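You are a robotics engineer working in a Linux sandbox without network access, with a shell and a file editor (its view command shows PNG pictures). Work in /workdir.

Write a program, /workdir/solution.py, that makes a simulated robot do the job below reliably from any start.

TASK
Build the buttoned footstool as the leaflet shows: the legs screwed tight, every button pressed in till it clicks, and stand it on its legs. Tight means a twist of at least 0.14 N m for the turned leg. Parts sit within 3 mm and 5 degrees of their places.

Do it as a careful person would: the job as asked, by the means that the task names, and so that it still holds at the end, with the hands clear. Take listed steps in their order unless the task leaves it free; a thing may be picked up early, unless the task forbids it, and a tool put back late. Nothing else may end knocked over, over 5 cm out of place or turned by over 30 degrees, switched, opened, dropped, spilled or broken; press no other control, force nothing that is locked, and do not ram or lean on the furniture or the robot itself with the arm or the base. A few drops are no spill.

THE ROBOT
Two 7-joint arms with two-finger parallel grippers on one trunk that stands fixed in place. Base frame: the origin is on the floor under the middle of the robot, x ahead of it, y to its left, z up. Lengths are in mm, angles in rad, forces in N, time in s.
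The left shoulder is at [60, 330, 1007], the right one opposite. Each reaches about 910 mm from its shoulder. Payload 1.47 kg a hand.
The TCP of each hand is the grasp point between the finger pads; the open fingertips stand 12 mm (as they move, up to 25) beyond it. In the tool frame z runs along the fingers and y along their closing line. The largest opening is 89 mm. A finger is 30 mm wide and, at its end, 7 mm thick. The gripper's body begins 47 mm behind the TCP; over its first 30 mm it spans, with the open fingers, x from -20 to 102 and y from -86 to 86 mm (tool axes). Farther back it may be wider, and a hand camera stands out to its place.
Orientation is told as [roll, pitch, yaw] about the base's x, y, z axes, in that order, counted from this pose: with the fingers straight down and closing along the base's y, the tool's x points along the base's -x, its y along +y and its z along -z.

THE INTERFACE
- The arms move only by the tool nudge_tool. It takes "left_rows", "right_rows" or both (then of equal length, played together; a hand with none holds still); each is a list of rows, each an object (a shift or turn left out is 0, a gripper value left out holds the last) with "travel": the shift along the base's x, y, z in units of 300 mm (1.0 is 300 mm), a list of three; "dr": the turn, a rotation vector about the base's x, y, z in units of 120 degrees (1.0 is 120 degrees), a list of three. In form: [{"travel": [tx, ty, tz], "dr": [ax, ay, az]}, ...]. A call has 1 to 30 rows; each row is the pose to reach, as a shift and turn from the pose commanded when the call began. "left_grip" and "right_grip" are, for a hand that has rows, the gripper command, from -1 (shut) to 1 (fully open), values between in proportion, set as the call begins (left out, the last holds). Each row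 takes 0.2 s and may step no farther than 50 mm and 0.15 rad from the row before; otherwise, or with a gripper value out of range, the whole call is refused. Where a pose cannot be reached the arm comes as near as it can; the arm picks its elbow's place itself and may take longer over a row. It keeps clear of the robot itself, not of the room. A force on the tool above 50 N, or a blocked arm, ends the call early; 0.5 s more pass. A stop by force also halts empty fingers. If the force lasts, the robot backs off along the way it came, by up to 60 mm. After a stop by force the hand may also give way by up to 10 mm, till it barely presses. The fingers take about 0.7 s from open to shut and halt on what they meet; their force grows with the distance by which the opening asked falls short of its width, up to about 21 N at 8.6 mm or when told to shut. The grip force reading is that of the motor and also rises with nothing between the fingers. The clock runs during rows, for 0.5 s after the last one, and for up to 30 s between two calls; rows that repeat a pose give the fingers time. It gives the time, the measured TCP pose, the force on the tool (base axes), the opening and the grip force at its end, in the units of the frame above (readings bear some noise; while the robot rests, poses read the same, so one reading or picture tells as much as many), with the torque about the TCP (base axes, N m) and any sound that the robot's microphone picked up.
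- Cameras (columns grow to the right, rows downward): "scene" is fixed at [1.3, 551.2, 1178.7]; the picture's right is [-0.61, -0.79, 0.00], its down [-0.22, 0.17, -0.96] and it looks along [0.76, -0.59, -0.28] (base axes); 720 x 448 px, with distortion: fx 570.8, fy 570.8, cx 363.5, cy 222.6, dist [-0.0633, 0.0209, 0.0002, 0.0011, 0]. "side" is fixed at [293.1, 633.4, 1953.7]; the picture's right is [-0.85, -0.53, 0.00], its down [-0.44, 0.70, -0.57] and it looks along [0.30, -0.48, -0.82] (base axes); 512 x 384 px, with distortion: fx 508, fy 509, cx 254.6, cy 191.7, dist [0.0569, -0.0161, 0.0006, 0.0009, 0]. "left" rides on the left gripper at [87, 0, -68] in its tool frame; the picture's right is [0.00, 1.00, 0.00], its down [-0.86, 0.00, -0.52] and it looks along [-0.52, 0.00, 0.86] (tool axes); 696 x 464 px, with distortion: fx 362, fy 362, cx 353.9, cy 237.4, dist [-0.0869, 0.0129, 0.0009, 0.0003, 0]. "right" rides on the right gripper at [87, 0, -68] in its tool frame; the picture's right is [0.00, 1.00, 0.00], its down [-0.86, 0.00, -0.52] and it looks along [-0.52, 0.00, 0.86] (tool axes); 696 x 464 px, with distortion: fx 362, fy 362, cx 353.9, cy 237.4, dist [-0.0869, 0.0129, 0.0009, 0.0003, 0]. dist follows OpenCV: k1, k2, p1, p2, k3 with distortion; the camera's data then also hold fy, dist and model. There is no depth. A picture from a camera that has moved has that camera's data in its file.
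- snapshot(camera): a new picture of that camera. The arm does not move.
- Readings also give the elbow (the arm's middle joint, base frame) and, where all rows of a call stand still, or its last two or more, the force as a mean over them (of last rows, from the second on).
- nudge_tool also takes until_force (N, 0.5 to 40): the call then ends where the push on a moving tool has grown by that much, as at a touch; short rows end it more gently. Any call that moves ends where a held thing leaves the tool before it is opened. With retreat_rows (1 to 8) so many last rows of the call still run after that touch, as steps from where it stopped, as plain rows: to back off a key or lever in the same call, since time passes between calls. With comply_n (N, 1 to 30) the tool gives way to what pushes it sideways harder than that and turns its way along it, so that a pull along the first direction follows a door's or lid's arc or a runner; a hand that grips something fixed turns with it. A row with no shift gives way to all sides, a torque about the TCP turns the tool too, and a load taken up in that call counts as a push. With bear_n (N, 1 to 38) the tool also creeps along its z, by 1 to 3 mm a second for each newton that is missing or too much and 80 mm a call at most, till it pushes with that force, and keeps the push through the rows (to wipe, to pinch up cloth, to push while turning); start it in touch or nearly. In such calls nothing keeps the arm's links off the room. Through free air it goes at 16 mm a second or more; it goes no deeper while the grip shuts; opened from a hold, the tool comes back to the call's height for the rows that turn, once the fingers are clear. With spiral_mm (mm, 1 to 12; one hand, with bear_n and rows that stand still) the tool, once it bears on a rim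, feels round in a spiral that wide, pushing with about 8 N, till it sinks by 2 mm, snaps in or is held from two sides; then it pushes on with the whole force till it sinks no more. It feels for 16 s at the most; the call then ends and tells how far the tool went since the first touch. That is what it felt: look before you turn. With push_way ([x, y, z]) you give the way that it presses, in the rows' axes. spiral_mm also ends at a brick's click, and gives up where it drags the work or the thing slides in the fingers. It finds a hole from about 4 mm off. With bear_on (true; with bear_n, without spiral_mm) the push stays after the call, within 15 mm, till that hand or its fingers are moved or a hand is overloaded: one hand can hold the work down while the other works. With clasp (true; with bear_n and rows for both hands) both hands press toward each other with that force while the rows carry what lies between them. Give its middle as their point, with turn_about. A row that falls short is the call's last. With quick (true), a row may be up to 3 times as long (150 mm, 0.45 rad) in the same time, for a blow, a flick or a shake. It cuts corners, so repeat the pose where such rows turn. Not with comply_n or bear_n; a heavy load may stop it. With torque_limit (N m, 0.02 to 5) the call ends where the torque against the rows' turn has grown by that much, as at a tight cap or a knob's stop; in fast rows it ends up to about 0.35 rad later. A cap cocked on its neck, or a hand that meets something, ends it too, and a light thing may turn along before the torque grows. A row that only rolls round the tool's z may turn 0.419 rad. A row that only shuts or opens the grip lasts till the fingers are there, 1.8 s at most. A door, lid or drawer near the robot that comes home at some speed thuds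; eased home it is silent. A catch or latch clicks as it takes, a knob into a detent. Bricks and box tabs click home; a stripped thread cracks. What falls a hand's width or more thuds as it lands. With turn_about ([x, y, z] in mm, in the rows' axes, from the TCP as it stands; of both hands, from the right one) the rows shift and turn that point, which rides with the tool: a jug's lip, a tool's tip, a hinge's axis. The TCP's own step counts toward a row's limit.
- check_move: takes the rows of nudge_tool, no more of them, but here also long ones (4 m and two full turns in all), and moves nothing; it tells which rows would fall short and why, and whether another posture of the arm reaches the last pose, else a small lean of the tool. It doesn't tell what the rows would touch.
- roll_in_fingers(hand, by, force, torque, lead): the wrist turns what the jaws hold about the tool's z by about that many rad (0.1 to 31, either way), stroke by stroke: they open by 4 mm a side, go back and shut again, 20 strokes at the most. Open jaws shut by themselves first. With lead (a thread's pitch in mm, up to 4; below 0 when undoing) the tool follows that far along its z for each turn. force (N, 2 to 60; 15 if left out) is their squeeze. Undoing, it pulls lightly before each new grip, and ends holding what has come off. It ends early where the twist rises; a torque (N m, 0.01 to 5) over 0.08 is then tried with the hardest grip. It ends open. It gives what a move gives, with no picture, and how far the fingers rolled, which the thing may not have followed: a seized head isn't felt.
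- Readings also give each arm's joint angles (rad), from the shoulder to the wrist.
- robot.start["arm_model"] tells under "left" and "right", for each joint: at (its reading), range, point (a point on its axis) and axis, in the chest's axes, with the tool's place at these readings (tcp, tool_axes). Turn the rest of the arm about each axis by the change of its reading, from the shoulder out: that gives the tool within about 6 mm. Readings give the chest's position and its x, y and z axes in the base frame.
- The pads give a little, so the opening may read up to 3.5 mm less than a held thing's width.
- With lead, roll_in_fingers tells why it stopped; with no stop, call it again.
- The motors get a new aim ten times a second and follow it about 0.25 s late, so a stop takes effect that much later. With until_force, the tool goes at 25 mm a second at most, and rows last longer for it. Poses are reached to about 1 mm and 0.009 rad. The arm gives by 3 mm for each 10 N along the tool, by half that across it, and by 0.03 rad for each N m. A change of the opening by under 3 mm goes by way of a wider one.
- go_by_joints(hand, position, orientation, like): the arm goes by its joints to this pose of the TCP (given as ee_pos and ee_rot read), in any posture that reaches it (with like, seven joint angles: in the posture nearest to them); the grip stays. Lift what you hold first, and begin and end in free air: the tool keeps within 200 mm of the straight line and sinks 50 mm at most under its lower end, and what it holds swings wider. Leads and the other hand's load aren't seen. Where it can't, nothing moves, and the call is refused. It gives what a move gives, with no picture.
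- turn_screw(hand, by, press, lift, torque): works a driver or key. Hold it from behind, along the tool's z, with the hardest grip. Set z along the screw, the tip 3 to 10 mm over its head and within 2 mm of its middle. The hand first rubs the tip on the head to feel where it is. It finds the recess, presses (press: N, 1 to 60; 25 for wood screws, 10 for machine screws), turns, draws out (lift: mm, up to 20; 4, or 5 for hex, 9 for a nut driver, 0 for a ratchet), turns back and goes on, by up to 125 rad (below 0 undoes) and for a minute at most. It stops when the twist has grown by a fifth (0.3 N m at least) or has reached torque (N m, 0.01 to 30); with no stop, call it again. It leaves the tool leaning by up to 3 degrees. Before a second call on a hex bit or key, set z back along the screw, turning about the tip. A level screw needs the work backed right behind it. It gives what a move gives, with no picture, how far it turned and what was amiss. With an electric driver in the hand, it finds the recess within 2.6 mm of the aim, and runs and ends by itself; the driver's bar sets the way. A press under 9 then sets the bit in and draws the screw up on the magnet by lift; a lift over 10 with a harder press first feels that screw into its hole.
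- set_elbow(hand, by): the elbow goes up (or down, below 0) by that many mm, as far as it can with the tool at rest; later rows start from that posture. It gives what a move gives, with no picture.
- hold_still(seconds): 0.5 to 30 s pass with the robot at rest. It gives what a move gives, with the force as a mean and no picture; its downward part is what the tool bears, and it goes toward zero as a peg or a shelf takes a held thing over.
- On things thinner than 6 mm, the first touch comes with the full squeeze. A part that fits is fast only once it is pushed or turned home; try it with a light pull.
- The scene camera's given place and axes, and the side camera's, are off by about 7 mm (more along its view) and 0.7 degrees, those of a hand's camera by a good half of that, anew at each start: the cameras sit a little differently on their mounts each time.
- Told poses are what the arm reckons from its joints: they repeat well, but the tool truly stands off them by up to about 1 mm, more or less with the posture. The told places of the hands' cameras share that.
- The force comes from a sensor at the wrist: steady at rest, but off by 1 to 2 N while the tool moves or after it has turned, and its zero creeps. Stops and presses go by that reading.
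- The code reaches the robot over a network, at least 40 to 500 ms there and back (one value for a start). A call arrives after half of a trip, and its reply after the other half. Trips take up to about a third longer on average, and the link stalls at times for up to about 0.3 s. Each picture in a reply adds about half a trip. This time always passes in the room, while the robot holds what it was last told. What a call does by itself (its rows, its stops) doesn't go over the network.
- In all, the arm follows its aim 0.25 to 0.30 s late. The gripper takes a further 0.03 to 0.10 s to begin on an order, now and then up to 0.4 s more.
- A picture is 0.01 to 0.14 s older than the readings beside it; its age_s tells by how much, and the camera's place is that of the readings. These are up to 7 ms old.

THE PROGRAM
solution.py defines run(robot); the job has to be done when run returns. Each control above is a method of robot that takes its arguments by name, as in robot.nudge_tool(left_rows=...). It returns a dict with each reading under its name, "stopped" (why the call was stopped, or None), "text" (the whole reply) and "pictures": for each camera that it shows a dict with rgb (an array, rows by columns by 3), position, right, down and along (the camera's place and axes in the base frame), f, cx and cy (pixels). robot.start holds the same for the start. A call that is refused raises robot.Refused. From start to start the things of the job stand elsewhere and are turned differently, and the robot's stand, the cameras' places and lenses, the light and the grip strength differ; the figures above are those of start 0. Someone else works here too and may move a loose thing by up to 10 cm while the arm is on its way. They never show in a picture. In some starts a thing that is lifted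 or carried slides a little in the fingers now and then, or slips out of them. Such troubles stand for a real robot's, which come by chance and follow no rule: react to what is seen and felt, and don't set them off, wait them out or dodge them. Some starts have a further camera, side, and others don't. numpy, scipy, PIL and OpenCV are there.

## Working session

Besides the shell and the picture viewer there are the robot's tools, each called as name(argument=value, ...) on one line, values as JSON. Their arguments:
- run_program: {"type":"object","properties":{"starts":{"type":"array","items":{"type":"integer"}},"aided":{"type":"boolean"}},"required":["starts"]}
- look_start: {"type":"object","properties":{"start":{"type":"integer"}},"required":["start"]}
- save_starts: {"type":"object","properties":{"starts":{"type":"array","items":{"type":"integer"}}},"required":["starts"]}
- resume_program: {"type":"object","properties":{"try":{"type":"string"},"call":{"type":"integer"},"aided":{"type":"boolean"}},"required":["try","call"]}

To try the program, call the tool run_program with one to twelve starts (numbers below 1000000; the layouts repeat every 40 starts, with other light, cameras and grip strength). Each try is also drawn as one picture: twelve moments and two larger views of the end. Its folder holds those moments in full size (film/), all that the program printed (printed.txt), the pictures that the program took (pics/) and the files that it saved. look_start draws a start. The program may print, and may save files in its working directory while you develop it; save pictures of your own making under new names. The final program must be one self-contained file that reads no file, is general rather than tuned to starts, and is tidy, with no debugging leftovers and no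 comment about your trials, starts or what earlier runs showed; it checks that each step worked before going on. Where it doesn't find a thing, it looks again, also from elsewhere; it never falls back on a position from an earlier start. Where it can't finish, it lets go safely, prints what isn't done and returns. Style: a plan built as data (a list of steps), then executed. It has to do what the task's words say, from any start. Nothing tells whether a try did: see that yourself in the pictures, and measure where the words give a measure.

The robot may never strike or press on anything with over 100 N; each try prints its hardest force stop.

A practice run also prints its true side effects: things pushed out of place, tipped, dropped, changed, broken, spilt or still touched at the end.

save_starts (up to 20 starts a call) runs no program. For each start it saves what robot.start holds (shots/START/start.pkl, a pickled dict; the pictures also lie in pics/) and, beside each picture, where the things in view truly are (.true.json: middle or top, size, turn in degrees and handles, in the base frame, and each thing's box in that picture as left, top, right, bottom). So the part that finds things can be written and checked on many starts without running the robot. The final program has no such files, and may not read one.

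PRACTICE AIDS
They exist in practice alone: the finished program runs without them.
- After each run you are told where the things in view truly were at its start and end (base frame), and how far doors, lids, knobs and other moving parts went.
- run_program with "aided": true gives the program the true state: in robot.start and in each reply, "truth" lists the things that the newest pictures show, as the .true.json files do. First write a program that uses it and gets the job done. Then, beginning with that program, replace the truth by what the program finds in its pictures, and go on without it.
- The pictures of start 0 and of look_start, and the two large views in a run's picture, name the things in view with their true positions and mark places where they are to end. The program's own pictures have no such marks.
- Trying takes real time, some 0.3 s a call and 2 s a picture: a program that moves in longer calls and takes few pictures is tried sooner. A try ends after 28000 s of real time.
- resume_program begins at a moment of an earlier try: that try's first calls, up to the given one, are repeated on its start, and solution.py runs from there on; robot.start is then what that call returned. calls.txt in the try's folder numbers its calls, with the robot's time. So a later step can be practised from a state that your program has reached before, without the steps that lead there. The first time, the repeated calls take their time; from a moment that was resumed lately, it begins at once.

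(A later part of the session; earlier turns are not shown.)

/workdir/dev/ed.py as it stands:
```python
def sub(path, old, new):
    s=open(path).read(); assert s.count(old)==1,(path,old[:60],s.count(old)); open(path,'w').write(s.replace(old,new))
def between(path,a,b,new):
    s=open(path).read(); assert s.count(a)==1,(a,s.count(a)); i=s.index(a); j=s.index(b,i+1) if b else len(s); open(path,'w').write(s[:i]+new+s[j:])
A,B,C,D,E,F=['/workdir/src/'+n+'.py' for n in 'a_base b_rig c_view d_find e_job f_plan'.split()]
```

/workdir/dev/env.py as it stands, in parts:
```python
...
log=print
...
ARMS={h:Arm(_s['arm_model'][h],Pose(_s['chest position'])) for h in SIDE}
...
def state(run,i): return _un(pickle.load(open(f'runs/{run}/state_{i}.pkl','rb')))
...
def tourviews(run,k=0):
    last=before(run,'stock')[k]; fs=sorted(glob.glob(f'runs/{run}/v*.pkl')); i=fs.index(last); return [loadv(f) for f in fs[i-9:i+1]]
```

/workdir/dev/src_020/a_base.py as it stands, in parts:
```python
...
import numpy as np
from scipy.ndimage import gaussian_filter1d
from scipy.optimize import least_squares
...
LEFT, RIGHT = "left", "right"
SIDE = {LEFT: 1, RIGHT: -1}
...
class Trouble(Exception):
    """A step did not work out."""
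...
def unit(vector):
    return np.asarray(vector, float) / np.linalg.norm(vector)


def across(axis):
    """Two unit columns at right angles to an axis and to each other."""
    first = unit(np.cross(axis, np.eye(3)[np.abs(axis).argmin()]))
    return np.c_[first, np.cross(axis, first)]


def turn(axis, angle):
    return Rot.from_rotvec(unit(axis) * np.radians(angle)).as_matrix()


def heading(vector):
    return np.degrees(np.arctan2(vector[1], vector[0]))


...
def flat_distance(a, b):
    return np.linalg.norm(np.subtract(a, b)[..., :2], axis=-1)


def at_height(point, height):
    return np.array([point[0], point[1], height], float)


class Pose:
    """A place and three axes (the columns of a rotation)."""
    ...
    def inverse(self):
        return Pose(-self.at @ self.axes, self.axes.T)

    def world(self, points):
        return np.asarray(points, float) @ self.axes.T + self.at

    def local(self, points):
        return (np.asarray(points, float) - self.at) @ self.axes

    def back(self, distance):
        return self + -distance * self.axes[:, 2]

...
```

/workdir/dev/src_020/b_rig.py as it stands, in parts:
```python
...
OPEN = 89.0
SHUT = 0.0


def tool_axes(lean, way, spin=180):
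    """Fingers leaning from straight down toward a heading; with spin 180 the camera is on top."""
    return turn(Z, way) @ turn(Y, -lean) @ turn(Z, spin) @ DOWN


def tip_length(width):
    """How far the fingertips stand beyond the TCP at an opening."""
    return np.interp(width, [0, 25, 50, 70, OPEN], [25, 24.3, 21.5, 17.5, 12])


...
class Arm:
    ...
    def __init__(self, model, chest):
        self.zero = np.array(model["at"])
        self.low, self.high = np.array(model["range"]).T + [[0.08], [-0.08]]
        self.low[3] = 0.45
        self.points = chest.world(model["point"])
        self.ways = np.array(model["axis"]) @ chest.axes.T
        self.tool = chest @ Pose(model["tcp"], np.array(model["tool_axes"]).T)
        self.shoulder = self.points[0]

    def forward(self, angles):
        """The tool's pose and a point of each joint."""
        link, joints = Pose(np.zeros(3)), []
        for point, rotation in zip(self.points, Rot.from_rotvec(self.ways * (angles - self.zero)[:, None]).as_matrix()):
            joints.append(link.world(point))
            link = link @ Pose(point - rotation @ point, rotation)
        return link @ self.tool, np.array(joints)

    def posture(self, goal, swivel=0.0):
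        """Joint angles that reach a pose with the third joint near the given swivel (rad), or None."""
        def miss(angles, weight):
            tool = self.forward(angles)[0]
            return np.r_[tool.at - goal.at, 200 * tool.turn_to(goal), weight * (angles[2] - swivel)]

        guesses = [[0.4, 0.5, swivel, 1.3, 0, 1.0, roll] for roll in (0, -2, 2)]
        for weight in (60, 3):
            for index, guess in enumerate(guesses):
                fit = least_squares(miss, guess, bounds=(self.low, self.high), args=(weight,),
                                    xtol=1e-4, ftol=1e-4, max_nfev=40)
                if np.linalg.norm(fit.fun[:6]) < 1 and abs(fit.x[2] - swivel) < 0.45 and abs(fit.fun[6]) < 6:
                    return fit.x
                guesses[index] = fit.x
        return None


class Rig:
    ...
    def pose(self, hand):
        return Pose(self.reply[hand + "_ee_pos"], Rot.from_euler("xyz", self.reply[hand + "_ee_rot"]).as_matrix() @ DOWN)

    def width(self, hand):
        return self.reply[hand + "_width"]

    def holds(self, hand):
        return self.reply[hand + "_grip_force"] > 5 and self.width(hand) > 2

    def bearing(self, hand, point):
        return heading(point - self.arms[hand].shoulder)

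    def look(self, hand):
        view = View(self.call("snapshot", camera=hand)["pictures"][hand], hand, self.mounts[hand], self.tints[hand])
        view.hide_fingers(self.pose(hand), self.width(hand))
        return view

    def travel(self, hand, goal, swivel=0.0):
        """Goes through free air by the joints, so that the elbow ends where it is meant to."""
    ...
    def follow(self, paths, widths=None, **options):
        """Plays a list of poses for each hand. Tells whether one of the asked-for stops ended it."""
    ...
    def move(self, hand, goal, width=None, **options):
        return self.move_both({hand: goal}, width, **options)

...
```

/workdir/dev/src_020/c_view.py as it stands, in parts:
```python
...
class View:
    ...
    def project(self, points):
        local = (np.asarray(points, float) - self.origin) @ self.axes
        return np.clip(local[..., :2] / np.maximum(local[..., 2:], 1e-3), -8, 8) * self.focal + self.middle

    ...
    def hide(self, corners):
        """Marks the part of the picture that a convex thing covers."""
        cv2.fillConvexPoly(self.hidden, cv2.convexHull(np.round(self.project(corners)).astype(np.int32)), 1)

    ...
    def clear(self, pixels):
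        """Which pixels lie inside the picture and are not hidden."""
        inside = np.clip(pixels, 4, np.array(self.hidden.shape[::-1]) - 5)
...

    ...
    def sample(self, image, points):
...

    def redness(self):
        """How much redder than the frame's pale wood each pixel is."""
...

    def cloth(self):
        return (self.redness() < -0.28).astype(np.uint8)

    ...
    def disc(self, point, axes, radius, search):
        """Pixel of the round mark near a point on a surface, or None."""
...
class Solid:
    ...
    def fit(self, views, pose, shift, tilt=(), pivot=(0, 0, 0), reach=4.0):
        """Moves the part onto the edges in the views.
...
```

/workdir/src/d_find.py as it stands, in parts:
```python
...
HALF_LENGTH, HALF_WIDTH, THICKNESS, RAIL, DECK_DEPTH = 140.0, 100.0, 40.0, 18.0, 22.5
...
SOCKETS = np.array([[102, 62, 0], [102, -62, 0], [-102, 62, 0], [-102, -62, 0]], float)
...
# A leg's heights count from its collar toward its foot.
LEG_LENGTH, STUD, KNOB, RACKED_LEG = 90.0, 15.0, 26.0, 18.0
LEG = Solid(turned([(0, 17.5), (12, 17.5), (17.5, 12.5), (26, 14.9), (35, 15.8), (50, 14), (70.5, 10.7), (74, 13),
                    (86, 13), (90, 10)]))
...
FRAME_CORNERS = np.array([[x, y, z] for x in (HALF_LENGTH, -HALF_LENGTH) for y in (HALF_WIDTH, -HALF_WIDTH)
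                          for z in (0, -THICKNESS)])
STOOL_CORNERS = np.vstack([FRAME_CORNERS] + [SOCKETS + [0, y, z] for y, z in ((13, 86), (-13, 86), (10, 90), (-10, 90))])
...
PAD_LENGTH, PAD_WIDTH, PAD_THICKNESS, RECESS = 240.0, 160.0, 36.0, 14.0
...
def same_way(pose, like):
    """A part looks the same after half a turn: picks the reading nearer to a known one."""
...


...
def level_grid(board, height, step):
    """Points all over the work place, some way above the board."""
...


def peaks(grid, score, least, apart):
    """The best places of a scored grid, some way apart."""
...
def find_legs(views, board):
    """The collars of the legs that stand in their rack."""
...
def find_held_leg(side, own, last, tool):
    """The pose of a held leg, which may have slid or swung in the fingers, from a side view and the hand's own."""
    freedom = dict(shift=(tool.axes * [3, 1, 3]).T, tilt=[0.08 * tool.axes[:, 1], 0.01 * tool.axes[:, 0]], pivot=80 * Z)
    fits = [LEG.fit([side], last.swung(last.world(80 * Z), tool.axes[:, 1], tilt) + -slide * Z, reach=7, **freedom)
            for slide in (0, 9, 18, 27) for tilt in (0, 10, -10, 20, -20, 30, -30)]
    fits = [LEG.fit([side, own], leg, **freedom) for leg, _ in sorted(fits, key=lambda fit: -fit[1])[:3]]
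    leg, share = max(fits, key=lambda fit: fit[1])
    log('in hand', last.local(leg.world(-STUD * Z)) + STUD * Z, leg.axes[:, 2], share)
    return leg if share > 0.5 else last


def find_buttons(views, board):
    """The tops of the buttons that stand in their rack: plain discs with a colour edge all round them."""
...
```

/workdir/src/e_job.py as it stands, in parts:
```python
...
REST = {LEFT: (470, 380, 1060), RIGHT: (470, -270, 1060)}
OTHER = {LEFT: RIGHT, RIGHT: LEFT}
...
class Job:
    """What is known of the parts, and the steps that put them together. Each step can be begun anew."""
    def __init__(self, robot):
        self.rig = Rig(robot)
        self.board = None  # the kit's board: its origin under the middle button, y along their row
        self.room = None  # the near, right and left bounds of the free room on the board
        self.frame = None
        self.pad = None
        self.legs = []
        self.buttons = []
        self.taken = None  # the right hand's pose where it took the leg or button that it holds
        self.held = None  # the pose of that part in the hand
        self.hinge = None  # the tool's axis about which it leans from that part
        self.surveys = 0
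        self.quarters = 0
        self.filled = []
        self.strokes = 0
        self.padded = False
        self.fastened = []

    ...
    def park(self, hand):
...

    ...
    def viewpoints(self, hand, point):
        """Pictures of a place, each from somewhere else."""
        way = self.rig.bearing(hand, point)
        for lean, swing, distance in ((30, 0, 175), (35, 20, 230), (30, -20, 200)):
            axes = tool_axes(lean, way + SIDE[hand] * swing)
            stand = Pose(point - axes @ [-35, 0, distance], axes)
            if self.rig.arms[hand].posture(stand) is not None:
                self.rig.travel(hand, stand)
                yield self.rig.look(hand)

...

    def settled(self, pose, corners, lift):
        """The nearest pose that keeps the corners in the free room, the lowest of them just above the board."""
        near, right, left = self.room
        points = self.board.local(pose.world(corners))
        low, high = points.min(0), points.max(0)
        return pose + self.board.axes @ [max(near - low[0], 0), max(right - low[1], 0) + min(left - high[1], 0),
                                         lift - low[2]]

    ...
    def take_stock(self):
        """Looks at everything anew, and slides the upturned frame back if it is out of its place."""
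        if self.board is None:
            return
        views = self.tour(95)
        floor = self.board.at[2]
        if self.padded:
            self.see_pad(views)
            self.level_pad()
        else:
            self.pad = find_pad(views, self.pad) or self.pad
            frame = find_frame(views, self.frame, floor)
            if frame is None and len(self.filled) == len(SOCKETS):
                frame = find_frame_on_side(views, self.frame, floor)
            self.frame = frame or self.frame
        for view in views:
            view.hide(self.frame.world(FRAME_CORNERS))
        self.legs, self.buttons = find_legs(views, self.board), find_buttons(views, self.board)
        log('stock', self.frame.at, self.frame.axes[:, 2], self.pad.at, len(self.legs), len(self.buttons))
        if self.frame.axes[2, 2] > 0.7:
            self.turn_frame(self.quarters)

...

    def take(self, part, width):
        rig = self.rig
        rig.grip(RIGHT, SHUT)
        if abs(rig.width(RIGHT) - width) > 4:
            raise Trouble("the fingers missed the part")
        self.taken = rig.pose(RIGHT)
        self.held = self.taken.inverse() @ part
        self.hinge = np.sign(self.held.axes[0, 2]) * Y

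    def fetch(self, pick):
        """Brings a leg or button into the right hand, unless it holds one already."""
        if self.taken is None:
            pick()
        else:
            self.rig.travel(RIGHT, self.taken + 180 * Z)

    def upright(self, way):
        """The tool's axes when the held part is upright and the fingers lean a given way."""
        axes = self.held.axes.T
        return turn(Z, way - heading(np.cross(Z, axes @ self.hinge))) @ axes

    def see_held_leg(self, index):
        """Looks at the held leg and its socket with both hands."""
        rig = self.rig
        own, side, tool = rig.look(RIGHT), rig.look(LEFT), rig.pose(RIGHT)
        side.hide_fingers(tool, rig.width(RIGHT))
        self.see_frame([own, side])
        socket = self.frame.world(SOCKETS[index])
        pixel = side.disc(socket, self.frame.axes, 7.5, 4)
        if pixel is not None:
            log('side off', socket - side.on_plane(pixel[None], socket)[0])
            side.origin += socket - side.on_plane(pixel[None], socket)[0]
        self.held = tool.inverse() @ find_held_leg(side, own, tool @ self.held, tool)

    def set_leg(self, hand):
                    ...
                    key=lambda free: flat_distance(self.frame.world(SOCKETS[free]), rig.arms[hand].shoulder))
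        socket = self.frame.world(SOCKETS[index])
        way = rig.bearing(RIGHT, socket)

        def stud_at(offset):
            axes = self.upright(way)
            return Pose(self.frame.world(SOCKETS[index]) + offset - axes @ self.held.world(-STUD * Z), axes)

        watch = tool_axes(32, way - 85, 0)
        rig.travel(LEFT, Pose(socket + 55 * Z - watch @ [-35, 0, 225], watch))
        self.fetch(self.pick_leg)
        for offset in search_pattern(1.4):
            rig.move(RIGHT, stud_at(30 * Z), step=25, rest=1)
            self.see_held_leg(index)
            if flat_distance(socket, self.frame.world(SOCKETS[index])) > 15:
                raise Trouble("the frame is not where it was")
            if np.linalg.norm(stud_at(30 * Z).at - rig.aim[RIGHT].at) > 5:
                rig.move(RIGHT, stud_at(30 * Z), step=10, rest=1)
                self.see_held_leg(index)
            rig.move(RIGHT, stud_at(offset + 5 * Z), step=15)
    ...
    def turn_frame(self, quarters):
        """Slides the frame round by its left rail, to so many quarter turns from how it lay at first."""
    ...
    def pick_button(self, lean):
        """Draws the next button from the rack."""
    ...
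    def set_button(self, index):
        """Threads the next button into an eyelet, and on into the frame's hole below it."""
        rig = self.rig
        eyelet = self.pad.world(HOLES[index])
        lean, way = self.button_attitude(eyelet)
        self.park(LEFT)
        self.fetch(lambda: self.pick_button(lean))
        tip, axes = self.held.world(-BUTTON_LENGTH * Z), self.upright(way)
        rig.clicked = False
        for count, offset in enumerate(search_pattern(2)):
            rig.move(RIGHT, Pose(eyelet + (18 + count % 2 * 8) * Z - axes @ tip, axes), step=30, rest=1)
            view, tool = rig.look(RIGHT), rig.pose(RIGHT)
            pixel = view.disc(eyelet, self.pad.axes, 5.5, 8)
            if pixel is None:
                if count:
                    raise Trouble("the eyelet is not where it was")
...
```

View /workdir/my/held.png

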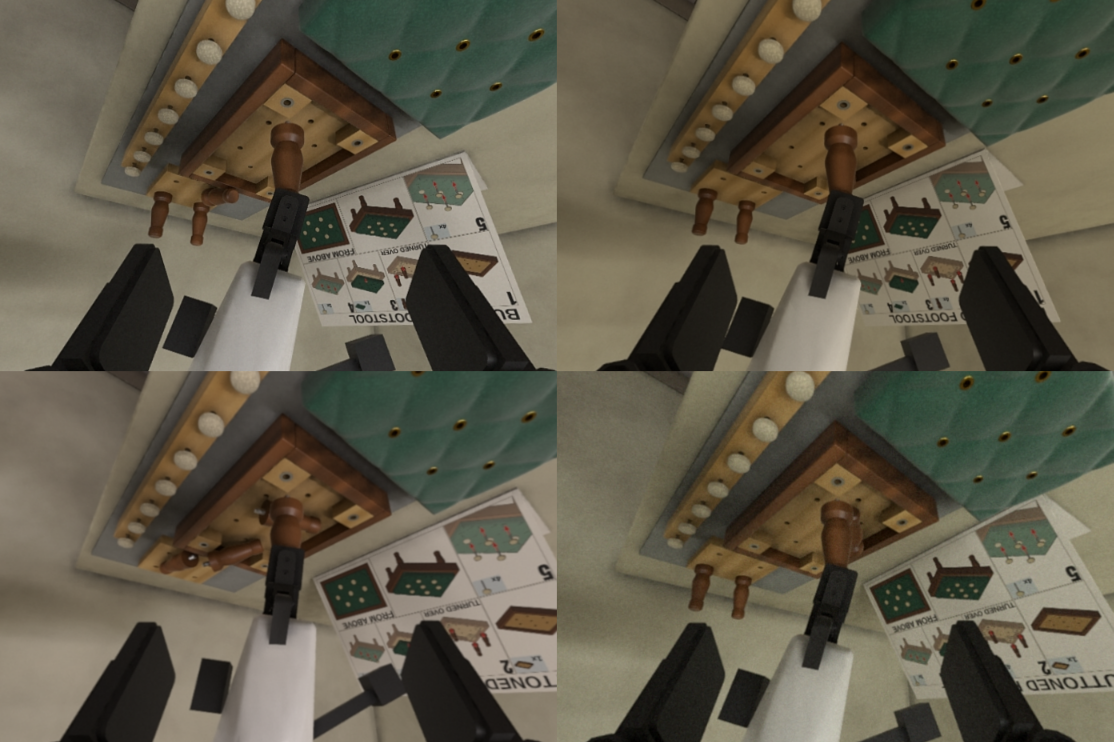

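```bash
cd /workdir && cat > dev/t17.py <<'E'
exec(open('dev/env.py').read())
from scipy.ndimage import gaussian_filter, label
def frame_blocks(frame, legs):
    blocks = [(frame + -DECK_DEPTH * frame.axes[:, 2], HALF_LENGTH, HALF_WIDTH)]
    for side in (1, -1):
        blocks += [(frame @ Pose(side * (HALF_LENGTH - RAIL / 2) * X), RAIL / 2, HALF_WIDTH),
                   (frame @ Pose(side * (HALF_WIDTH - RAIL / 2) * Y), HALF_LENGTH, RAIL / 2)]
    blocks += [(frame @ Pose(s), 20, 20) for s in SOCKETS]
    return blocks + [(Pose(l + LEG_LENGTH * Z), 16, 16) for l in legs]
def clearance(blocks, points):
    return np.min([(np.concatenate([np.abs(local[..., :2]) - half, local[..., 2:]], -1)).max(-1)
                   for top, *half in blocks for local in [top.local(points)]], axis=0)
def find_stray_leg(views, board, blocks):
    grid = np.stack([level_grid(board, height, 5) for height in range(8, 75, 5)])
    hits, looks = np.zeros(grid.shape[:3]), np.zeros(grid.shape[:3])
    for view in views:
        dark_wood = (view.redness() > 0.08).astype(np.float32)
        seen = view.clear(view.project(grid))
        hits += seen * np.array([view.sample(dark_wood, level) for level in grid])
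        looks += seen
    solid = hits > 0.85 * np.maximum(looks, 3)
    solid[solid] = clearance(blocks, grid[solid]) > 4
    dense = gaussian_filter(solid.astype(float), 1.5)
    fits = []
    for place in list(peaks(grid, dense, 0.45, 70))[:4]:
        points = grid[dense > 0.4]
        for _ in range(3):
            near = points[np.linalg.norm(points - place, axis=1) < 50]
            place = near.mean(0)
        axis = np.linalg.svd(near - place, full_matrices=False)[2][0]
        for way in (axis, -axis):
            for middle in (30, 40, 50):
                guess = Pose(place - middle * way, np.c_[across(way), way])
                fits.append(LEG.fit(views, guess, 5 * np.eye(3), 0.15 * across(way).T, pivot=40 * Z, reach=8))
        print('   ',place,axis,len(near),np.round([f[1] for f in fits[-6:]],2))
    return max(fits,key=lambda f:f[1]) if fits else (None,0)
if __name__=='__main__':
  for run,k,step in [('020_start2',0,7),('020_start13',0,7),('020_start18',0,4),('020_start18',-1,4)]+[(f'021_start{s}',0,2) for s in (43,44,46,47,48)]+[('021_start46',1,3),('021_start46',2,4)]:
    st=state(run,step)['job']; views=tourviews(run,k)
    legs=sorted(st['legs'],key=lambda leg: st['board'].local(leg) @ [0.3, 1, 0])
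    if run[:3]=='020': legs=legs[:-1]
    blocks=frame_blocks(st['frame'],legs+[st['frame'].world(SOCKETS[i]) for i in st['filled']])
    t=time.time(); leg,sh=find_stray_leg(views,st['board'],blocks)
    tr={(tuple(x['centre']),x['tilt']) for v in views for x in v.truth if 'leg' in x['name'] and x['tilt']<170}
    print(run,k,leg and leg.world(37.5*Z),leg and leg.axes[:,2],'%.2f'%sh,tr,'%.1fs'%(time.time()-t))
E
python3 dev/t17.py
```

```text
    [ 656.79 -171.19  788.3 ] [ 0.99 -0.05  0.12] 245 [0.53 0.58 0.77 0.9  0.61 0.58]
    [792.97 -62.18 823.13] [ 0.07  0.98 -0.17] 9 [0.54 0.49 0.5  0.4  0.42 0.42]
020_start2 0 [ 645.9  -167.54  786.18] [-0.99  0.13 -0.08] 0.90 {((647.0, -168.0, 785.0), 86)} 2.5s
    [ 673.05 -203.9   800.52] [ 0.29 -0.95  0.13] 711 [0.51 0.56 0.69 0.98 0.97 0.7 ]
    [812.41 -60.71 823.23] [ 0.06  0.98 -0.19] 55 [0.55 0.57 0.52 0.41 0.42 0.45]
020_start13 0 [ 671.86 -200.33  802.21] [-0.32  0.94 -0.13] 0.98 {((671.0, -200.0, 803.0), 82)} 2.5s
020_start18 0 None None 0.00 {((438.0, -288.0, 1010.0), 135), ((667.0, -208.0, 1023.0), 160), ((670.0, -33.0, 1002.0), 140), ((438.0, -289.0, 1010.0), 135), ((635.0, -103.0, 1016.0), 135), ((437.0, -289.0, 1010.0), 135), ((635.0, -24.0, 994.0), 158), ((712.0, -118.0, 1011.0), 128)} 0.2s
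    [693.78 -78.7  826.6 ] [-0.89 -0.39  0.25] 248 [0.54 0.73 0.73 0.93 0.93 0.93]
    [ 763.44 -324.81  796.87] [-0.2   0.09  0.98] 44 [0.76 0.62 0.57 0.46 0.58 0.59]
020_start18 -1 [689.4  -78.19 823.87] [ 0.92  0.37 -0.15] 0.93 {((690.0, -78.0, 825.0), 80)} 2.2s
    [ 726.22 -182.82  808.02] [ 0.07 -0.76 -0.64] 745 [0.59 0.61 0.62 0.73 0.74 0.55]
    [ 754.81 -330.8   780.52] [-0.16  0.23  0.96] 8 [0.58 0.55 0.51 0.61 0.6  0.61]
021_start43 0 [ 725.21 -181.27  813.9 ] [0.03 0.82 0.58] 0.74 {((726.0, -181.0, 815.0), 107)} 1.9s
    [782.54  13.69 805.24] [ 0.71 -0.69  0.17] 357 [0.55 0.59 0.75 0.96 0.96 0.58]
021_start44 0 [779.05  20.69 803.64] [-0.69  0.71 -0.09] 0.96 {((778.0, 21.0, 803.0), 86)} 1.4s
    [ 709.9  -110.78  813.67] [ 0.67  0.66 -0.34] 517 [0.94 0.93 0.92 0.49 0.64 0.64]
    [807.68 -86.35 824.85] [ 0.02 -1.   -0.01] 40 [0.39 0.42 0.42 0.53 0.58 0.57]
    [ 634.4  -273.42  828.57] [0.06 0.02 1.  ] 37 [0.46 0.49 0.46 0.5  0.46 0.52]
021_start46 0 [ 708.84 -110.28  814.78] [ 0.67  0.67 -0.32] 0.94 {((710.0, -109.0, 815.0), 71)} 3.2s
    [671.16 -44.52 823.95] [-0.51  0.86  0.07] 393 [0.93 0.94 0.49 0.55 0.59 0.73]
021_start47 0 [671.1  -38.   824.62] [-0.4   0.91 -0.06] 0.94 {((671.0, -38.0, 825.0), 86)} 1.4s
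    [ 674.48 -137.68  802.35] [-0.    0.43  0.9 ] 428 [0.88 0.87 0.8  0.61 0.58 0.59]
021_start48 0 [ 673.11 -131.15  815.79] [-0.03  0.48  0.88] 0.88 {((673.0, -131.0, 817.0), 151)} 1.2s
    [ 710.27 -110.43  814.62] [ 0.66  0.67 -0.35] 534 [0.92 0.94 0.91 0.53 0.65 0.64]
    [729.87  16.03 803.22] [ 0.97  0.22 -0.08] 288 [0.55 0.94 0.94 0.52 0.7  0.7 ]
    [807.96 -84.38 823.29] [ 0.03 -1.    0.06] 32 [0.42 0.42 0.42 0.52 0.56 0.58]
021_start46 1 [725.54  18.34 803.62] [ 0.99  0.16 -0.07] 0.94 {((726.0, 19.0, 803.0), 86), ((710.0, -109.0, 815.0), 71)} 3.5s
    [ 655.94 -223.52  804.09] [0.15 0.92 0.36] 904 [0.54 0.57 0.51 0.72 0.95 0.95]
    [ 710.14 -110.74  813.89] [ 0.68  0.65 -0.34] 524 [0.93 0.92 0.72 0.58 0.56 0.65]
    [729.48  16.36 802.62] [ 0.98  0.21 -0.06] 279 [0.55 0.92 0.92 0.5  0.7  0.7 ]
    [807.83 -85.28 824.59] [ 0.01  0.99 -0.14] 38 [0.52 0.55 0.55 0.37 0.41 0.41]
021_start46 2 [ 657.58 -218.09  803.7 ] [-0.19 -0.98 -0.08] 0.95 {((710.0, -108.0, 815.0), 71), ((726.0, 19.0, 803.0), 86), ((658.0, -217.0, 803.0), 86)} 4.5s
```

```bash
cd /workdir
python3 - <<'E'
exec(open('dev/env.py').read())
A=ARMS[RIGHT]
def show(p,lean,way,spin):
    o=[]
    for sw in (0,-0.6):
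        q=A.posture(Pose(p,tool_axes(lean,way,spin)),sw)
        o.append('   --   ' if q is None else 'q5-7 %s ey %.0f'%(q[4:],A.forward(q)[1][3][1]))
    print(p,lean,way,spin,*o,sep=' | ')
for p in ([640,-97,900],[640,107,900]):
    for way in (20,0,-20,-40): show(p,45,way,0)
for p in ([690,-30,815],[750,-20,815]):
    for way in (0,30,45,60,80): show(p,45,way,180)
E
```

```text
[640, -97, 900] | 45 | 20 | 0 | q5-7 [-1.65 -0.09 -1.58] ey -295 | q5-7 [1.68 0.05 1.76] ey -197
[640, -97, 900] | 45 | 0 | 0 | q5-7 [-1.43  0.26 -1.45] ey -279 | q5-7 [-1.19  0.09 -1.57] ey -232
[640, -97, 900] | 45 | -20 | 0 | q5-7 [-1.2   0.6  -1.33] ey -257 | q5-7 [-0.94  0.43 -1.47] ey -209
[640, -97, 900] | 45 | -40 | 0 | q5-7 [-1.    0.94 -1.22] ey -229 | q5-7 [-0.68  0.76 -1.38] ey -176
[640, 107, 900] | 45 | 20 | 0 | q5-7 [-1.07  0.22 -1.89] ey -208 | q5-7 [ 0.29  0.06 -2.9 ] ey -131
[640, 107, 900] | 45 | 0 | 0 | q5-7 [-1.05  0.57 -1.6 ] ey -185 | q5-7 [-0.48  0.37 -1.91] ey -130
[640, 107, 900] | 45 | -20 | 0 | q5-7 [-0.93  0.95 -1.45] ey -153 | q5-7 [-0.41  0.77 -1.67] ey -107
[640, 107, 900] | 45 | -40 | 0 | q5-7 [-0.8   1.38 -1.38] ey -114 | q5-7 [-0.26  1.26 -1.53] ey -90
[690, -30, 815] | 45 | 0 | 180 | q5-7 [-1.49  0.31  1.82] ey -231 | q5-7 [-0.9   0.02  1.52] ey -157
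[690, -30, 815] | 45 | 30 | 180 | q5-7 [-0.48 -0.26  0.35] ey -249 | q5-7 [ 1.89  0.27 -1.56] ey -138
[690, -30, 815] | 45 | 45 | 180 | q5-7 [ 1.58  0.22 -1.81] ey -226 | q5-7 [ 1.81  0.52 -1.74] ey -156
[690, -30, 815] | 45 | 60 | 180 | q5-7 [ 1.36  0.46 -1.84] ey -243 | q5-7 [ 1.67  0.76 -1.86] ey -172
[690, -30, 815] | 45 | 80 | 180 | q5-7 [ 1.1   0.79 -1.9 ] ey -260 | q5-7 [ 1.49  1.08 -1.98] ey -189
[750, -20, 815] | 45 | 0 | 180 | q5-7 [-1.24  0.32  1.54] ey -223 | q5-7 [0.   0.06 0.72] ey -135
[750, -20, 815] | 45 | 30 | 180 | q5-7 [ 1.15  0.01 -1.16] ey -203 | q5-7 [ 1.66  0.32 -1.29] ey -137
[750, -20, 815] | 45 | 45 | 180 | q5-7 [ 1.25  0.26 -1.5 ] ey -222 | q5-7 [ 1.68  0.56 -1.55] ey -155
[750, -20, 815] | 45 | 60 | 180 | q5-7 [ 1.15  0.52 -1.63] ey -239 | q5-7 [ 1.6   0.81 -1.7 ] ey -173
[750, -20, 815] | 45 | 80 | 180 | q5-7 [ 0.97  0.89 -1.73] ey -257 | q5-7 [ 1.48  1.15 -1.81] ey -203
```

```bash
cd /workdir && cat > src/d_room.py <<'E'
# ---------------------------------------------------------------- room for the fingers

class Room:
    """What stands on the table, as blocks: each the pose of its top, its half length and its half width."""

    def __init__(self, blocks):
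        self.blocks = blocks

    def clearance(self, points):
        """How far each point is from the nearest block; below zero it is inside."""
        gaps = np.full(np.shape(points)[:-1], np.inf)
        for top, half_length, half_width in self.blocks:
            x, y, z = np.moveaxis(top.local(points), -1, 0)
            gaps = np.minimum(gaps, np.maximum(np.maximum(np.abs(x) - half_length, np.abs(y) - half_width), z))
        return gaps

    def play(self, tools, width):
        """For each pose of a gripper, how far it is from the nearest block."""
        tip = tip_length(width)
        finger = [(0, tip), (7, tip), (7, tip - 7), (14, tip - 9), (16, tip - 37), (24, tip - 42), (50, -45)]
        lines = [[(x, side * (width / 2 + y), z) for y, z in finger] for x in (-15, 0, 15) for side in (1, -1)]
        lines += [[(x, y, z) for x, z in ((-50, -260), (-38, -115), (-25, -47), (25, -47), (38, -115), (50, -260))]
                  for y in (-53, -26, 26, 53)]
        lines += [[(x, y, z) for x, z in ((-55, -260), (-55, -80), (-25, -47), (102, -47), (102, -90))] for y in (-18, 18)]
        hull = np.vstack([np.linspace(a, b, 2 + int(np.linalg.norm(np.subtract(a, b)) / 14))
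                          for line in lines for a, b in zip(line, line[1:])])
        return self.clearance(np.reshape([tool.world(hull) for tool in tools], (-1, len(hull), 3))).min(1)


def frame_blocks(frame):
    if frame.axes[2, 2] < 0.7:
        top = at_height(frame.at, frame.world(STOOL_CORNERS)[:, 2].max())
        return [(Pose(top, turn(Z, heading(frame.axes[:, 0]))), HALF_LENGTH, HALF_WIDTH)]
    return ([(frame @ Pose(-DECK_DEPTH * Z), HALF_LENGTH, HALF_WIDTH)]
            + [(frame @ Pose(side * (HALF_LENGTH - RAIL / 2) * X), RAIL / 2, HALF_WIDTH) for side in (1, -1)]
            + [(frame @ Pose(side * (HALF_WIDTH - RAIL / 2) * Y), HALF_LENGTH, RAIL / 2) for side in (1, -1)]
            + [(frame @ Pose(socket), 20, 20) for socket in SOCKETS])


def leg_grips(height, leans, depths, offsets=(0, 7, -7)):
    """Tool poses all round a leg, in its own axes; the fingertips reach past its axis by one of the depths."""
    return [Pose(height * Z, tool_axes(lean, way, spin)) @ Pose([offset, 0, depth - tip_length(KNOB)])
            for depth in depths for offset in offsets for lean in leans for spin in (180, 0) for way in range(0, 360, 12)]


def top_side(leg):
    """The same leg, with its own x axis turned downward."""
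    side = unit(np.cross(Z + 1e-6 * X, leg.axes[:, 2]))
    return Pose(leg.at, np.c_[np.cross(side, leg.axes[:, 2]), side, leg.axes[:, 2]])


def find_stray_leg(views, board, room):
    """The pose of a leg that is neither in the rack nor in its place, or None."""
    grid = np.stack([level_grid(board, height, 5) for height in range(8, 100, 5)])
    hits, looks = np.zeros(grid.shape[:3]), np.zeros(grid.shape[:3])
    for view in views:
        dark_wood, seen = view.dark_wood(), view.clear(view.project(grid))
        hits += seen * np.array([view.sample(dark_wood, level) for level in grid])
        looks += seen
    solid = hits > 0.85 * np.maximum(looks, 3)
    solid[solid] = room.clearance(grid[solid]) > 4
    density = gaussian_filter(solid.astype(float), 1.5)

    def fit(guess, reach):
        return LEG.fit(views, guess, reach * np.eye(3), 0.025 * reach * guess.axes.T[:2], pivot=BELLY * Z, reach=reach)

    fits = []
    for place in list(peaks(grid, density, 0.45, 70))[:3]:
        points = grid[(density > 0.4) & (np.linalg.norm(grid - place, axis=-1) < 70)]
        axis = np.linalg.svd(points - points.mean(0), full_matrices=False)[2][0]
        for way in (sign * unit(axis * [1, 1, rise]) for sign in (1, -1) for rise in (1, 0.3)):
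            fits += [fit(Pose(points.mean(0) - middle * way, np.c_[across(way), way]), 8) for middle in (22, 36)]
    fits = [fit(leg, 4) for leg, _ in sorted(fits, key=lambda one: -one[1])[:3] if room.clearance(leg.world(BELLY * Z)) > 6]
    leg, share = max(fits, key=lambda one: one[1], default=(None, 0))
    log('stray', leg and leg.world(37.5 * Z), leg and leg.axes[:, 2], share)
    return top_side(leg) if share > 0.7 else None


E
cat > /tmp/e.py <<'E'
exec(open('dev/ed.py').read())
sub(A,"import gaussian_filter1d","import gaussian_filter, gaussian_filter1d")
sub(C,'''    def cloth(self):''','''    def dark_wood(self):
        return (self.redness() > 0.08).astype(np.float32)

    def cloth(self):''')
sub(D,"dark_wood = (view.redness() > 0.08).astype(np.float32)","dark_wood = view.dark_wood()")
sub(D,"LEG_LENGTH, STUD, KNOB, RACKED_LEG = 90.0, 15.0, 26.0, 18.0","LEG_LENGTH, STUD, BELLY, FOOT, KNOB, RACKED_LEG = 90.0, 15.0, 35.0, 80.0, 26.0, 18.0")
sub(D,"pivot=80 * Z","pivot=FOOT * Z"); sub(D,"last.world(80 * Z)","last.world(FOOT * Z)")
sub(B,'''        guesses = [[0.4, 0.5''','''        if np.linalg.norm(goal.world(self.wrist) - self.shoulder) > 735:
            return None
        guesses = [[0.4, 0.5''')
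sub(B,'''        self.shoulder = self.points[0]
''','''        self.shoulder, self.wrist = self.points[0], self.tool.local(self.points[5])
''')
sub(B,'''    def look(self, hand):''','''    def reaches(self, hand, *poses):
        return all(self.arms[hand].posture(pose) is not None for pose in poses)

    def look(self, hand):''')
sub(E,"if self.rig.arms[hand].posture(stand) is not None:","if self.rig.reaches(hand, stand):")
s=open(E).read().replace('self.room','self.bounds'); open(E,'w').write(s)
sub(E,'''        self.frame = None
''','''        self.fixtures = []  # the table, the board and its racks, as blocks
        self.frame = None
''')
sub(E,'''        self.buttons = []
''','''        self.stray = None  # the pose of a leg that has fallen
        self.buttons = []
''')
sub(E,'''
    def settled(self''','''        self.fixtures = [(self.board + -9 * Z, 999, 999), (self.board @ Pose(142 * X), 170, 355),
                         (self.board + 30 * Z, 15, 195), (Pose(np.mean(self.legs, axis=0), self.board.axes), 68, 63),
                         *[(self.pad @ Pose([x, 0, -PAD_THICKNESS]), 7, 62) for x in (80, -80)]]

    def room(self):
        tops = [(leg + LEG_LENGTH * Z, 17) for leg in [*self.legs, *self.frame.world(SOCKETS[self.filled])]]
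        tops += [(button, 11) for button in self.buttons]
        return Room(self.fixtures + frame_blocks(self.frame) + [(Pose(top), radius, radius) for top, radius in tops]
                    + [(self.pad, PAD_LENGTH / 2, PAD_WIDTH / 2)] * (len(self.filled) < len(SOCKETS)))

    def settled(self''')
between(E,'''        self.legs, self.buttons = find_legs(views, self.board), find''','    def take(self','''        self.buttons = find_buttons(views, self.board)
        self.legs = [leg for leg in find_legs(views, self.board) if self.board.local(leg)[1] < self.bounds[1] - 20]
        if self.taken is None and len(self.legs) + len(self.filled) < len(SOCKETS):
            self.stray = find_stray_leg(views, self.board, self.room())
        log('stock', self.frame.at, self.frame.axes[:, 2], self.pad.at, len(self.legs), len(self.buttons))
        if self.frame.axes[2, 2] > 0.7 and self.stray is None:
            self.turn_frame(self.quarters)

    # ---- a leg that has fallen

    def reach_in(self, hands, tools, width, touch=None):
        """Brings a hand to the roomiest and steepest of some poses, the earlier the better. Tells which hand, if any."""
        rig = self.rig
        tools = [tool for tool in tools if tool.axes[2, 2] < -0.6]
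        plays = self.room().play(tools, width)
        merits = [min(play, 3) - 3 * tool.axes[2, 2] - 3 * abs(tool.axes[2, 1]) - 2 * rank / len(tools)
                  for rank, (tool, play) in enumerate(zip(tools, plays))]
        for rank in np.argsort(merits)[::-1]:
            near = tools[rank].back(55)
            above = Pose(at_height(near.at, self.board.at[2] + 215), near.axes)
            for hand in hands:
                if plays[rank] > 0.5 and rig.reaches(hand, above, near, tools[rank].back(-8)):
                    log('reach in', hand, tools[rank].at, tools[rank].axes[:, 2], width, plays[rank])
                    self.park(OTHER[hand])
                    rig.travel(hand, above)
                    rig.move(hand, near, None if rig.holds(hand) else width, step=20)
                    rig.move(hand, tools[rank].back(-6 if touch else 0), step=3, until_force=touch or 8)
                    return hand
        return None

    def draw_out(self, hand):
        rig = self.rig
        rig.move(hand, rig.aim[hand].back(55), step=12)
        rig.move(hand, Pose(at_height(rig.aim[hand].at, self.board.at[2] + 215), rig.aim[hand].axes), step=25)

    def lay_on_deck(self, hand, held):
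        """Puts the held leg down inside the frame, so that the right hand can get at its foot."""
        rig, room = self.rig, self.room()
        legs = [top_side(Pose(self.frame.world([x, y, 16 - DECK_DEPTH]), turn(Z, way) @ turn(Y, -93.5)) @ Pose(-BELLY * Z))
                for way in (70, 55, 0, -15) for x in range(-60, 61, 15) for y in range(-45, 46, 15)]
        grip = leg_grips(FOOT, [48], [0], [0])[30]
        plays = room.play([leg @ grip for leg in legs], 50)
        legs = [leg for leg, play in zip(legs, plays)
                if play > 1 and room.clearance(leg.world([[0, y, -STUD] for y in (10, -10)])).min() > 12]
        tools = [leg @ Pose(0 * Z, turn(Z, roll)) @ held.inverse() for leg in legs for roll in range(0, 360, 12)]
        if not self.reach_in([hand], tools, 40, touch=2):
            raise Trouble("no place was found to lay the leg down")
        rig.grip(hand, 42)

    def drag_leg(self):
        """Two fingertips press on the fallen leg and draw it to where there is room to grip it."""
        leg, room = self.stray, self.room()
        spine = leg.world(np.linspace(-5 * Z, FOOT * Z, 12))
        ways = [sign * unit(at_height(axis, 0)) for axis in leg.axes.T[1:] for sign in (1, -1)]
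        for shift in (distance * way for distance in range(25, 200, 10) for way in ways):
            if (room.clearance(np.linspace(spine, spine + shift, 20)).min() > 9
                    and room.play([(leg + shift) @ grip for grip in leg_grips(BELLY, [90], [8], [0])], 50).max() > 3):
                hand = self.reach_in([RIGHT, LEFT], [leg @ grip for grip in leg_grips(BELLY, [90], [-17], [0])], 12, touch=3)
                if hand:
                    log('drag', shift)
                    self.rig.shift(hand, shift, step=4, until_force=8)
                    self.rig.shift(hand, 150 * Z - 30 * X, step=20)
                    return
        raise Trouble("the fingers cannot get at the fallen leg")

    def recover_leg(self):
        """Takes the fallen leg by its foot. Where it lies too awkwardly for that, it is moved first."""
        rig = self.rig
        for _ in range(5):
            leg = self.stray
            if leg is None:
                break
            if self.reach_in([RIGHT], [leg @ grip for grip in leg_grips(FOOT, [24, 48], [20, 12, 7])], 35):
                self.take(leg, KNOB)
                self.stray = None
                self.draw_out(RIGHT)
                return
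            leans = [90, 70, 110, 50, 130]
            hand = (self.reach_in([RIGHT, LEFT], [leg @ grip for grip in leg_grips(BELLY, leans, [11, 6])], 40)
                    or self.reach_in([RIGHT, LEFT], [leg @ grip for grip in leg_grips(FOOT, leans, [9, 5])], 32))
            if hand:
                rig.grip(hand, SHUT)
                if not rig.holds(hand):
                    raise Trouble("the fingers missed the fallen leg")
                held = rig.pose(hand).inverse() @ leg
                self.draw_out(hand)
                self.lay_on_deck(hand, held)
                self.draw_out(hand)
            else:
                self.drag_leg()
            self.take_stock()
        raise Trouble("no further leg could be taken up")

    # ---- legs

    def pick_leg(self, lean):
        """Draws the next leg from the rack."""
        rig = self.rig
        self.legs.sort(key=lambda leg: self.board.local(leg) @ [0.3, 1, 0])
        base = self.legs[-1]
        axes = tool_axes(lean, rig.bearing(RIGHT, base))
        rig.travel(RIGHT, Pose(base + 165 * Z, axes).back(6))
        rig.move(RIGHT, Pose(base + 120 * Z, axes).back(6), 50, rest=1)
        leg, share = LEG.fit([rig.look(RIGHT)], Pose(base), np.diag([3, 3, 0.3]))
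        if share < 0.5:
            raise Trouble("the leg is not where it was")
        rig.move(RIGHT, Pose(leg.at + 75 * Z, axes).back(6), step=20)
        self.take(leg, KNOB)
        self.legs.pop()
        rig.follow({RIGHT: [rig.aim[RIGHT] + rise * Z for rise in (6, 12, 18, 30, 45, 63)]})

''')
sub(E,'''        for view in views:
            view.hide(self.frame.world(FRAME_CORNERS))
''','')
sub(E,"        self.buttons = find_buttons(views, self.board)\n","        self.buttons = [top for top in find_buttons(views, self.board) if abs(self.board.local(top)[0]) < 10]\n")
between(E,'    def fetch(self','    def upright(self','')
sub(E,'''        watch = tool_axes(32, way - 85, 0)
        rig.travel(LEFT, Pose(socket + 55 * Z - watch @ [-35, 0, 225], watch))
        self.fetch(self.pick_leg)
''','''        racked = self.legs and self.taken is None and self.stray is None
        if not racked:
            if self.taken is None:
                self.recover_leg()
            way -= 40
            rig.travel(RIGHT, stud_at(110 * Z))
        watch = tool_axes(32, way - 85, 0)
        rig.travel(LEFT, Pose(socket + 55 * Z - watch @ [-35, 0, 225], watch))
        if racked:
            self.pick_leg(np.interp(flat_distance(socket, rig.arms[RIGHT].shoulder), [660, 730], [15, 24]))
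''')
sub(E,"pixel = side.disc(socket, self.frame.axes, 7.5, 4)","pixel = side.disc(socket, self.frame.axes, 7.5, 5)")
sub(E,'''        self.fetch(lambda: self.pick_button(lean))
''','''        if self.taken is None:
            self.pick_button(lean)
        else:
            rig.travel(RIGHT, self.taken + 180 * Z)
''')
E
python3 /tmp/e.py; python3 - <<'E'
exec(open('dev/env.py').read())
g=leg_grips(FOOT,[48],[0],[0]); leg=top_side(Pose([0,0,0],turn(Z,70)@turn(Y,-93.5)))
print(leg.axes); 
for i in (0,30): t=leg@g[i]; print(t.at,t.axes[:,2],t.axes[:,0])
print(ARMS[LEFT].wrist, ARMS[RIGHT].wrist)
# battens: ortho view
run='020_start19'; st=state(run,12)['job']; vs=tourviews(run,-1); pad=same_way(st['pad'],st['board'])
xs,ys=np.meshgrid(np.arange(150,-150,-1.),np.arange(150,-150,-1.),indexing='ij'); grid=pad.world(np.stack([xs,ys,0*xs-36],-1))
ims=[np.clip(v.sample(v.rgb,grid)[...,::-1],0,255).astype(np.uint8) for v in vs[8:]]
for im in ims:
    cv2.rectangle(im,(150-62,150-87),(150+62,150-73),(0,0,255),1)
cv2.imwrite('my/bat.png',np.hstack(ims)); print(st['board'].local(pad.at))
E
```

```text
[[ 0.02  0.94 -0.34]
 [ 0.06 -0.34 -0.94]
 [-1.   -0.   -0.06]]
[-33.21 -91.25  12.07] [ 0.24  0.67 -0.7 ] [-0.24 -0.66 -0.71]
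[-33.21 -91.25  12.07] [ 0.24  0.67 -0.7 ] [0.24 0.66 0.71]
[  58.42   48.68 -246.8 ] [  70.75  -27.8  -246.78]
[173.03 261.15  46.33]
```

View /workdir/my/bat.png

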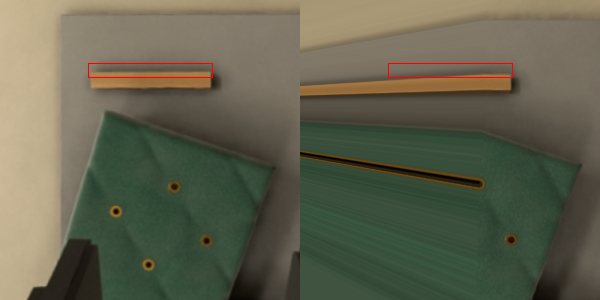

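```bash
cd /workdir && cat > /tmp/e.py <<'E'
exec(open('dev/ed.py').read())
sub(E,"7, 62) for x in (80, -80)]]","8, 60) for x in (70, -70)]]")
sub(B,"np.linalg.norm(goal.world(self.wrist) - self.shoulder) > 735","np.linalg.norm(goal.back(WRIST).at - self.shoulder) > STRETCH")
sub(B,"self.shoulder, self.wrist = self.points[0], self.tool.local(self.points[5])","self.shoulder = self.points[0]")
sub(B,"SHUT = 0.0\n","SHUT = 0.0\nWRIST = 247.0  # behind the TCP\nSTRETCH = 730.0  # from the shoulder to the wrist\n")
E
python3 /tmp/e.py; cat >> dev/env.py <<'E'
class Mock(Rig):
    def __init__(self):
        self.arms=ARMS; self.aim={h:Pose(REST[h],tool_axes(0,0,SIDE[h]*150)) for h in SIDE}; self.w=dict.fromkeys(SIDE,50)
    def pose(self,h): return self.aim[h]
    def width(self,h): return max(self.w[h],26)
    def holds(self,h): return self.w[h]==0
    def travel(self,h,g,swivel=0):
        q=self.arms[h].posture(g,swivel)
        if q is None: raise Trouble('reach')
        if np.linalg.norm(g.at-REST[h])>5: print('      travel',h,g.at.round(),q)
        self.aim[h]=g
    def follow(self,paths,widths=None,**k):
        for h,p in paths.items():
            self.aim[h]=p[-1]
            if widths and widths.get(h) is not None: self.w[h]=widths[h]
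def mockjob(run,step):
    job=Job.__new__(Job); job.__dict__.update(state(run,step)['job']); job.rig=Mock(); s1=state(run,1)['job']
    if 'room' in job.__dict__: job.bounds=job.__dict__.pop('room')
    job.fixtures=[(job.board + -9 * Z, 999, 999), (job.board @ Pose(142 * X), 170, 355),(job.board + 30 * Z, 15, 195), (Pose(np.mean(s1['legs'], axis=0), job.board.axes), 68, 63),*[(s1['pad'] @ Pose([x, 0, -PAD_THICKNESS]), 8, 60) for x in (70, -70)]]
    return job
E
cat > dev/t18.py <<'E'
exec(open('dev/env.py').read())
def attempt(job):
    job.rig=Mock(); job.taken=None; n=[0]
    lay=Job.lay_on_deck; drag=Job.drag_leg
    def lay2(h,held):
        lay(job,h,held); job.next=top_side(job.rig.aim[h].back(6)@held)
    def drag2():
        global log
        def lg(*a):
            print('  ',*a)
            if a[0]=='drag': job.next=job.stray+a[1]
        log=lg; drag(job)
    def stock(): job.stray=job.next; print('   now',job.frame.local(job.stray.world(35*Z)),job.stray.axes[:,2])
    job.lay_on_deck=lay2; job.drag_leg=drag2; job.take_stock=stock
    t=time.time()
    try: job.recover_leg(); print('   OK %.1fs'%(time.time()-t))
    except Trouble as e: print('   FAIL',e)
if __name__=='__main__':
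  for run,k,step in [('020_start2',0,7),('020_start13',0,7),('020_start18',-1,4)]+[(f'021_start{s}',0,2) for s in (43,44,46,47,48)]:
    job=mockjob(run,step); views=tourviews(run,k)
    job.legs=[leg for leg in find_legs(views, job.board) if job.board.local(leg)[1] < job.bounds[1] - 20]
    print('==',run,len(job.legs),len(job.filled))
    job.stray=find_stray_leg(views,job.board,job.room()); attempt(job)
E
python3 dev/t18.py
```

```text
== 020_start2 1 2
stray [ 645.88 -167.46  786.31] [-0.99  0.13 -0.08] 0.8979591836734694
   reach in right [ 645.01 -167.35  827.57] [ 0.08 -0.01 -1.  ] 12 9.991933543409658
      travel right [ 641. -167.  983.] [ 0.29  0.39  0.    1.5  -0.04  1.18 -2.71]
   drag [133.79 -18.06  -0.  ]
   now [-189.56  -72.9   -21.95] [-0.99  0.13 -0.08]
   reach in right [ 780.4  -189.71  805.54] [ 0.44  0.14 -0.89] 40 5.236374702332228
      travel right [ 756. -197.  983.] [ 0.18  0.49 -0.    1.51  0.1   0.67  0.28]
   reach in right [709.65 -11.79 821.44] [ 0.14  0.37 -0.92] 40 8.745571827224806
      travel right [702. -32. 983.] [ 0.35  0.64  0.    1.19  0.36  1.06 -1.01]
   now [-15.   -0.   -6.5] [-0.34 -0.94 -0.06]
   reach in right [692.06 -60.12 816.26] [ 0.24  0.67 -0.7 ] 35 3.3469407935479007
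      travel right [679. -97. 983.] [ 0.19  0.39  0.    1.69  0.95  0.85 -1.61]
   OK 1.2s
== 020_start13 1 2
   stray [ 671.87 -200.35  802.23] [-0.32  0.94 -0.13] 0.9779310344827586
   reach in right [ 672.11 -201.04  815.64] [ 0.04 -0.13 -0.99] 40 4.942246674640955
      travel right [ 670. -194.  983.] [ 0.27  0.54  0.    1.27 -0.14  1.33 -1.6 ]
   FAIL no place was found to lay the leg down
== 020_start18 2 1
   stray [689.41 -78.19 823.82] [ 0.92  0.37 -0.15] 0.9271332694151486
   reach in right [684.7  -80.12 837.12] [ 0.18  0.08 -0.98] 40 3.6702164251009886
      travel right [675. -84. 983.] [ 0.38  0.51 -0.    1.36  0.    1.07 -0.01]
   FAIL no place was found to lay the leg down
== 021_start43 3 0
   stray [ 725.64 -180.35  814.26] [0.09 0.95 0.29] 0.9619422572178478
   reach in right [ 724.92 -131.72  840.99] [ 0.26 -0.47 -0.84] 35 3.763612286908824
      travel right [ 711. -106.  983.] [ 0.52  0.84 -0.    0.87 -0.57  1.46 -0.67]
   OK 0.1s
== 021_start44 3 0
   stray [778.97  20.75 803.73] [-0.69  0.71 -0.09] 0.9639830508474576
   reach in left [776.82  22.96 815.9 ] [ 0.29 -0.3  -0.91] 40 2.5423073956798135
      travel left [761.  40. 984.] [ 0.35  0.78 -0.    1.02  0.23  0.97  2.59]
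   reach in left [730.44  59.54 814.61] [ 0.4  -0.   -0.92] 40 1.3690533445208075
      travel left [709.  60. 984.] [ 0.44  0.53  0.    1.4  -0.23  0.85 -2.58]
   now [-30.    0.   -6.5] [-1.    0.   -0.06]
   reach in right [683.43  59.54 816.81] [ 0.71 -0.   -0.7 ] 35 3.3469638160132718
      travel right [644.  60. 984.] [ 0.67  0.44 -0.    1.66 -0.94  0.58  1.36]
   OK 0.5s
== 021_start46 3 0
   stray [ 708.82 -110.29  814.81] [ 0.67  0.67 -0.32] 0.9320388349514563
   reach in right [ 708.34 -110.78  830.44] [ 0.26  0.26 -0.93] 40 1.6990575566441066
      travel right [ 694. -125.  984.] [ 0.26  0.43  0.    1.54  0.24  0.86 -0.65]
   FAIL no place was found to lay the leg down
== 021_start47 3 0
   stray [671.08 -37.95 824.65] [-0.4   0.91 -0.06] 0.943466172381835
   reach in right [671.77 -39.53 837.96] [ 0.02 -0.05 -1.  ] 40 5.11872023951355
      travel right [670. -37. 984.] [ 0.47  0.88 -0.    0.68 -0.06  1.58 -1.51]
   FAIL no place was found to lay the leg down
== 021_start48 3 0
   stray [ 673.09 -131.12  815.9 ] [-0.03  0.48  0.88] 0.8766716196136701
   reach in right [ 671.97 -110.57  857.43] [ 0.   -0.08 -1.  ] 35 24.210698261991183
      travel right [ 672. -106.  984.] [ 0.38  0.72  0.    0.96 -0.07  1.48 -1.24]
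   OK 0.2s
```

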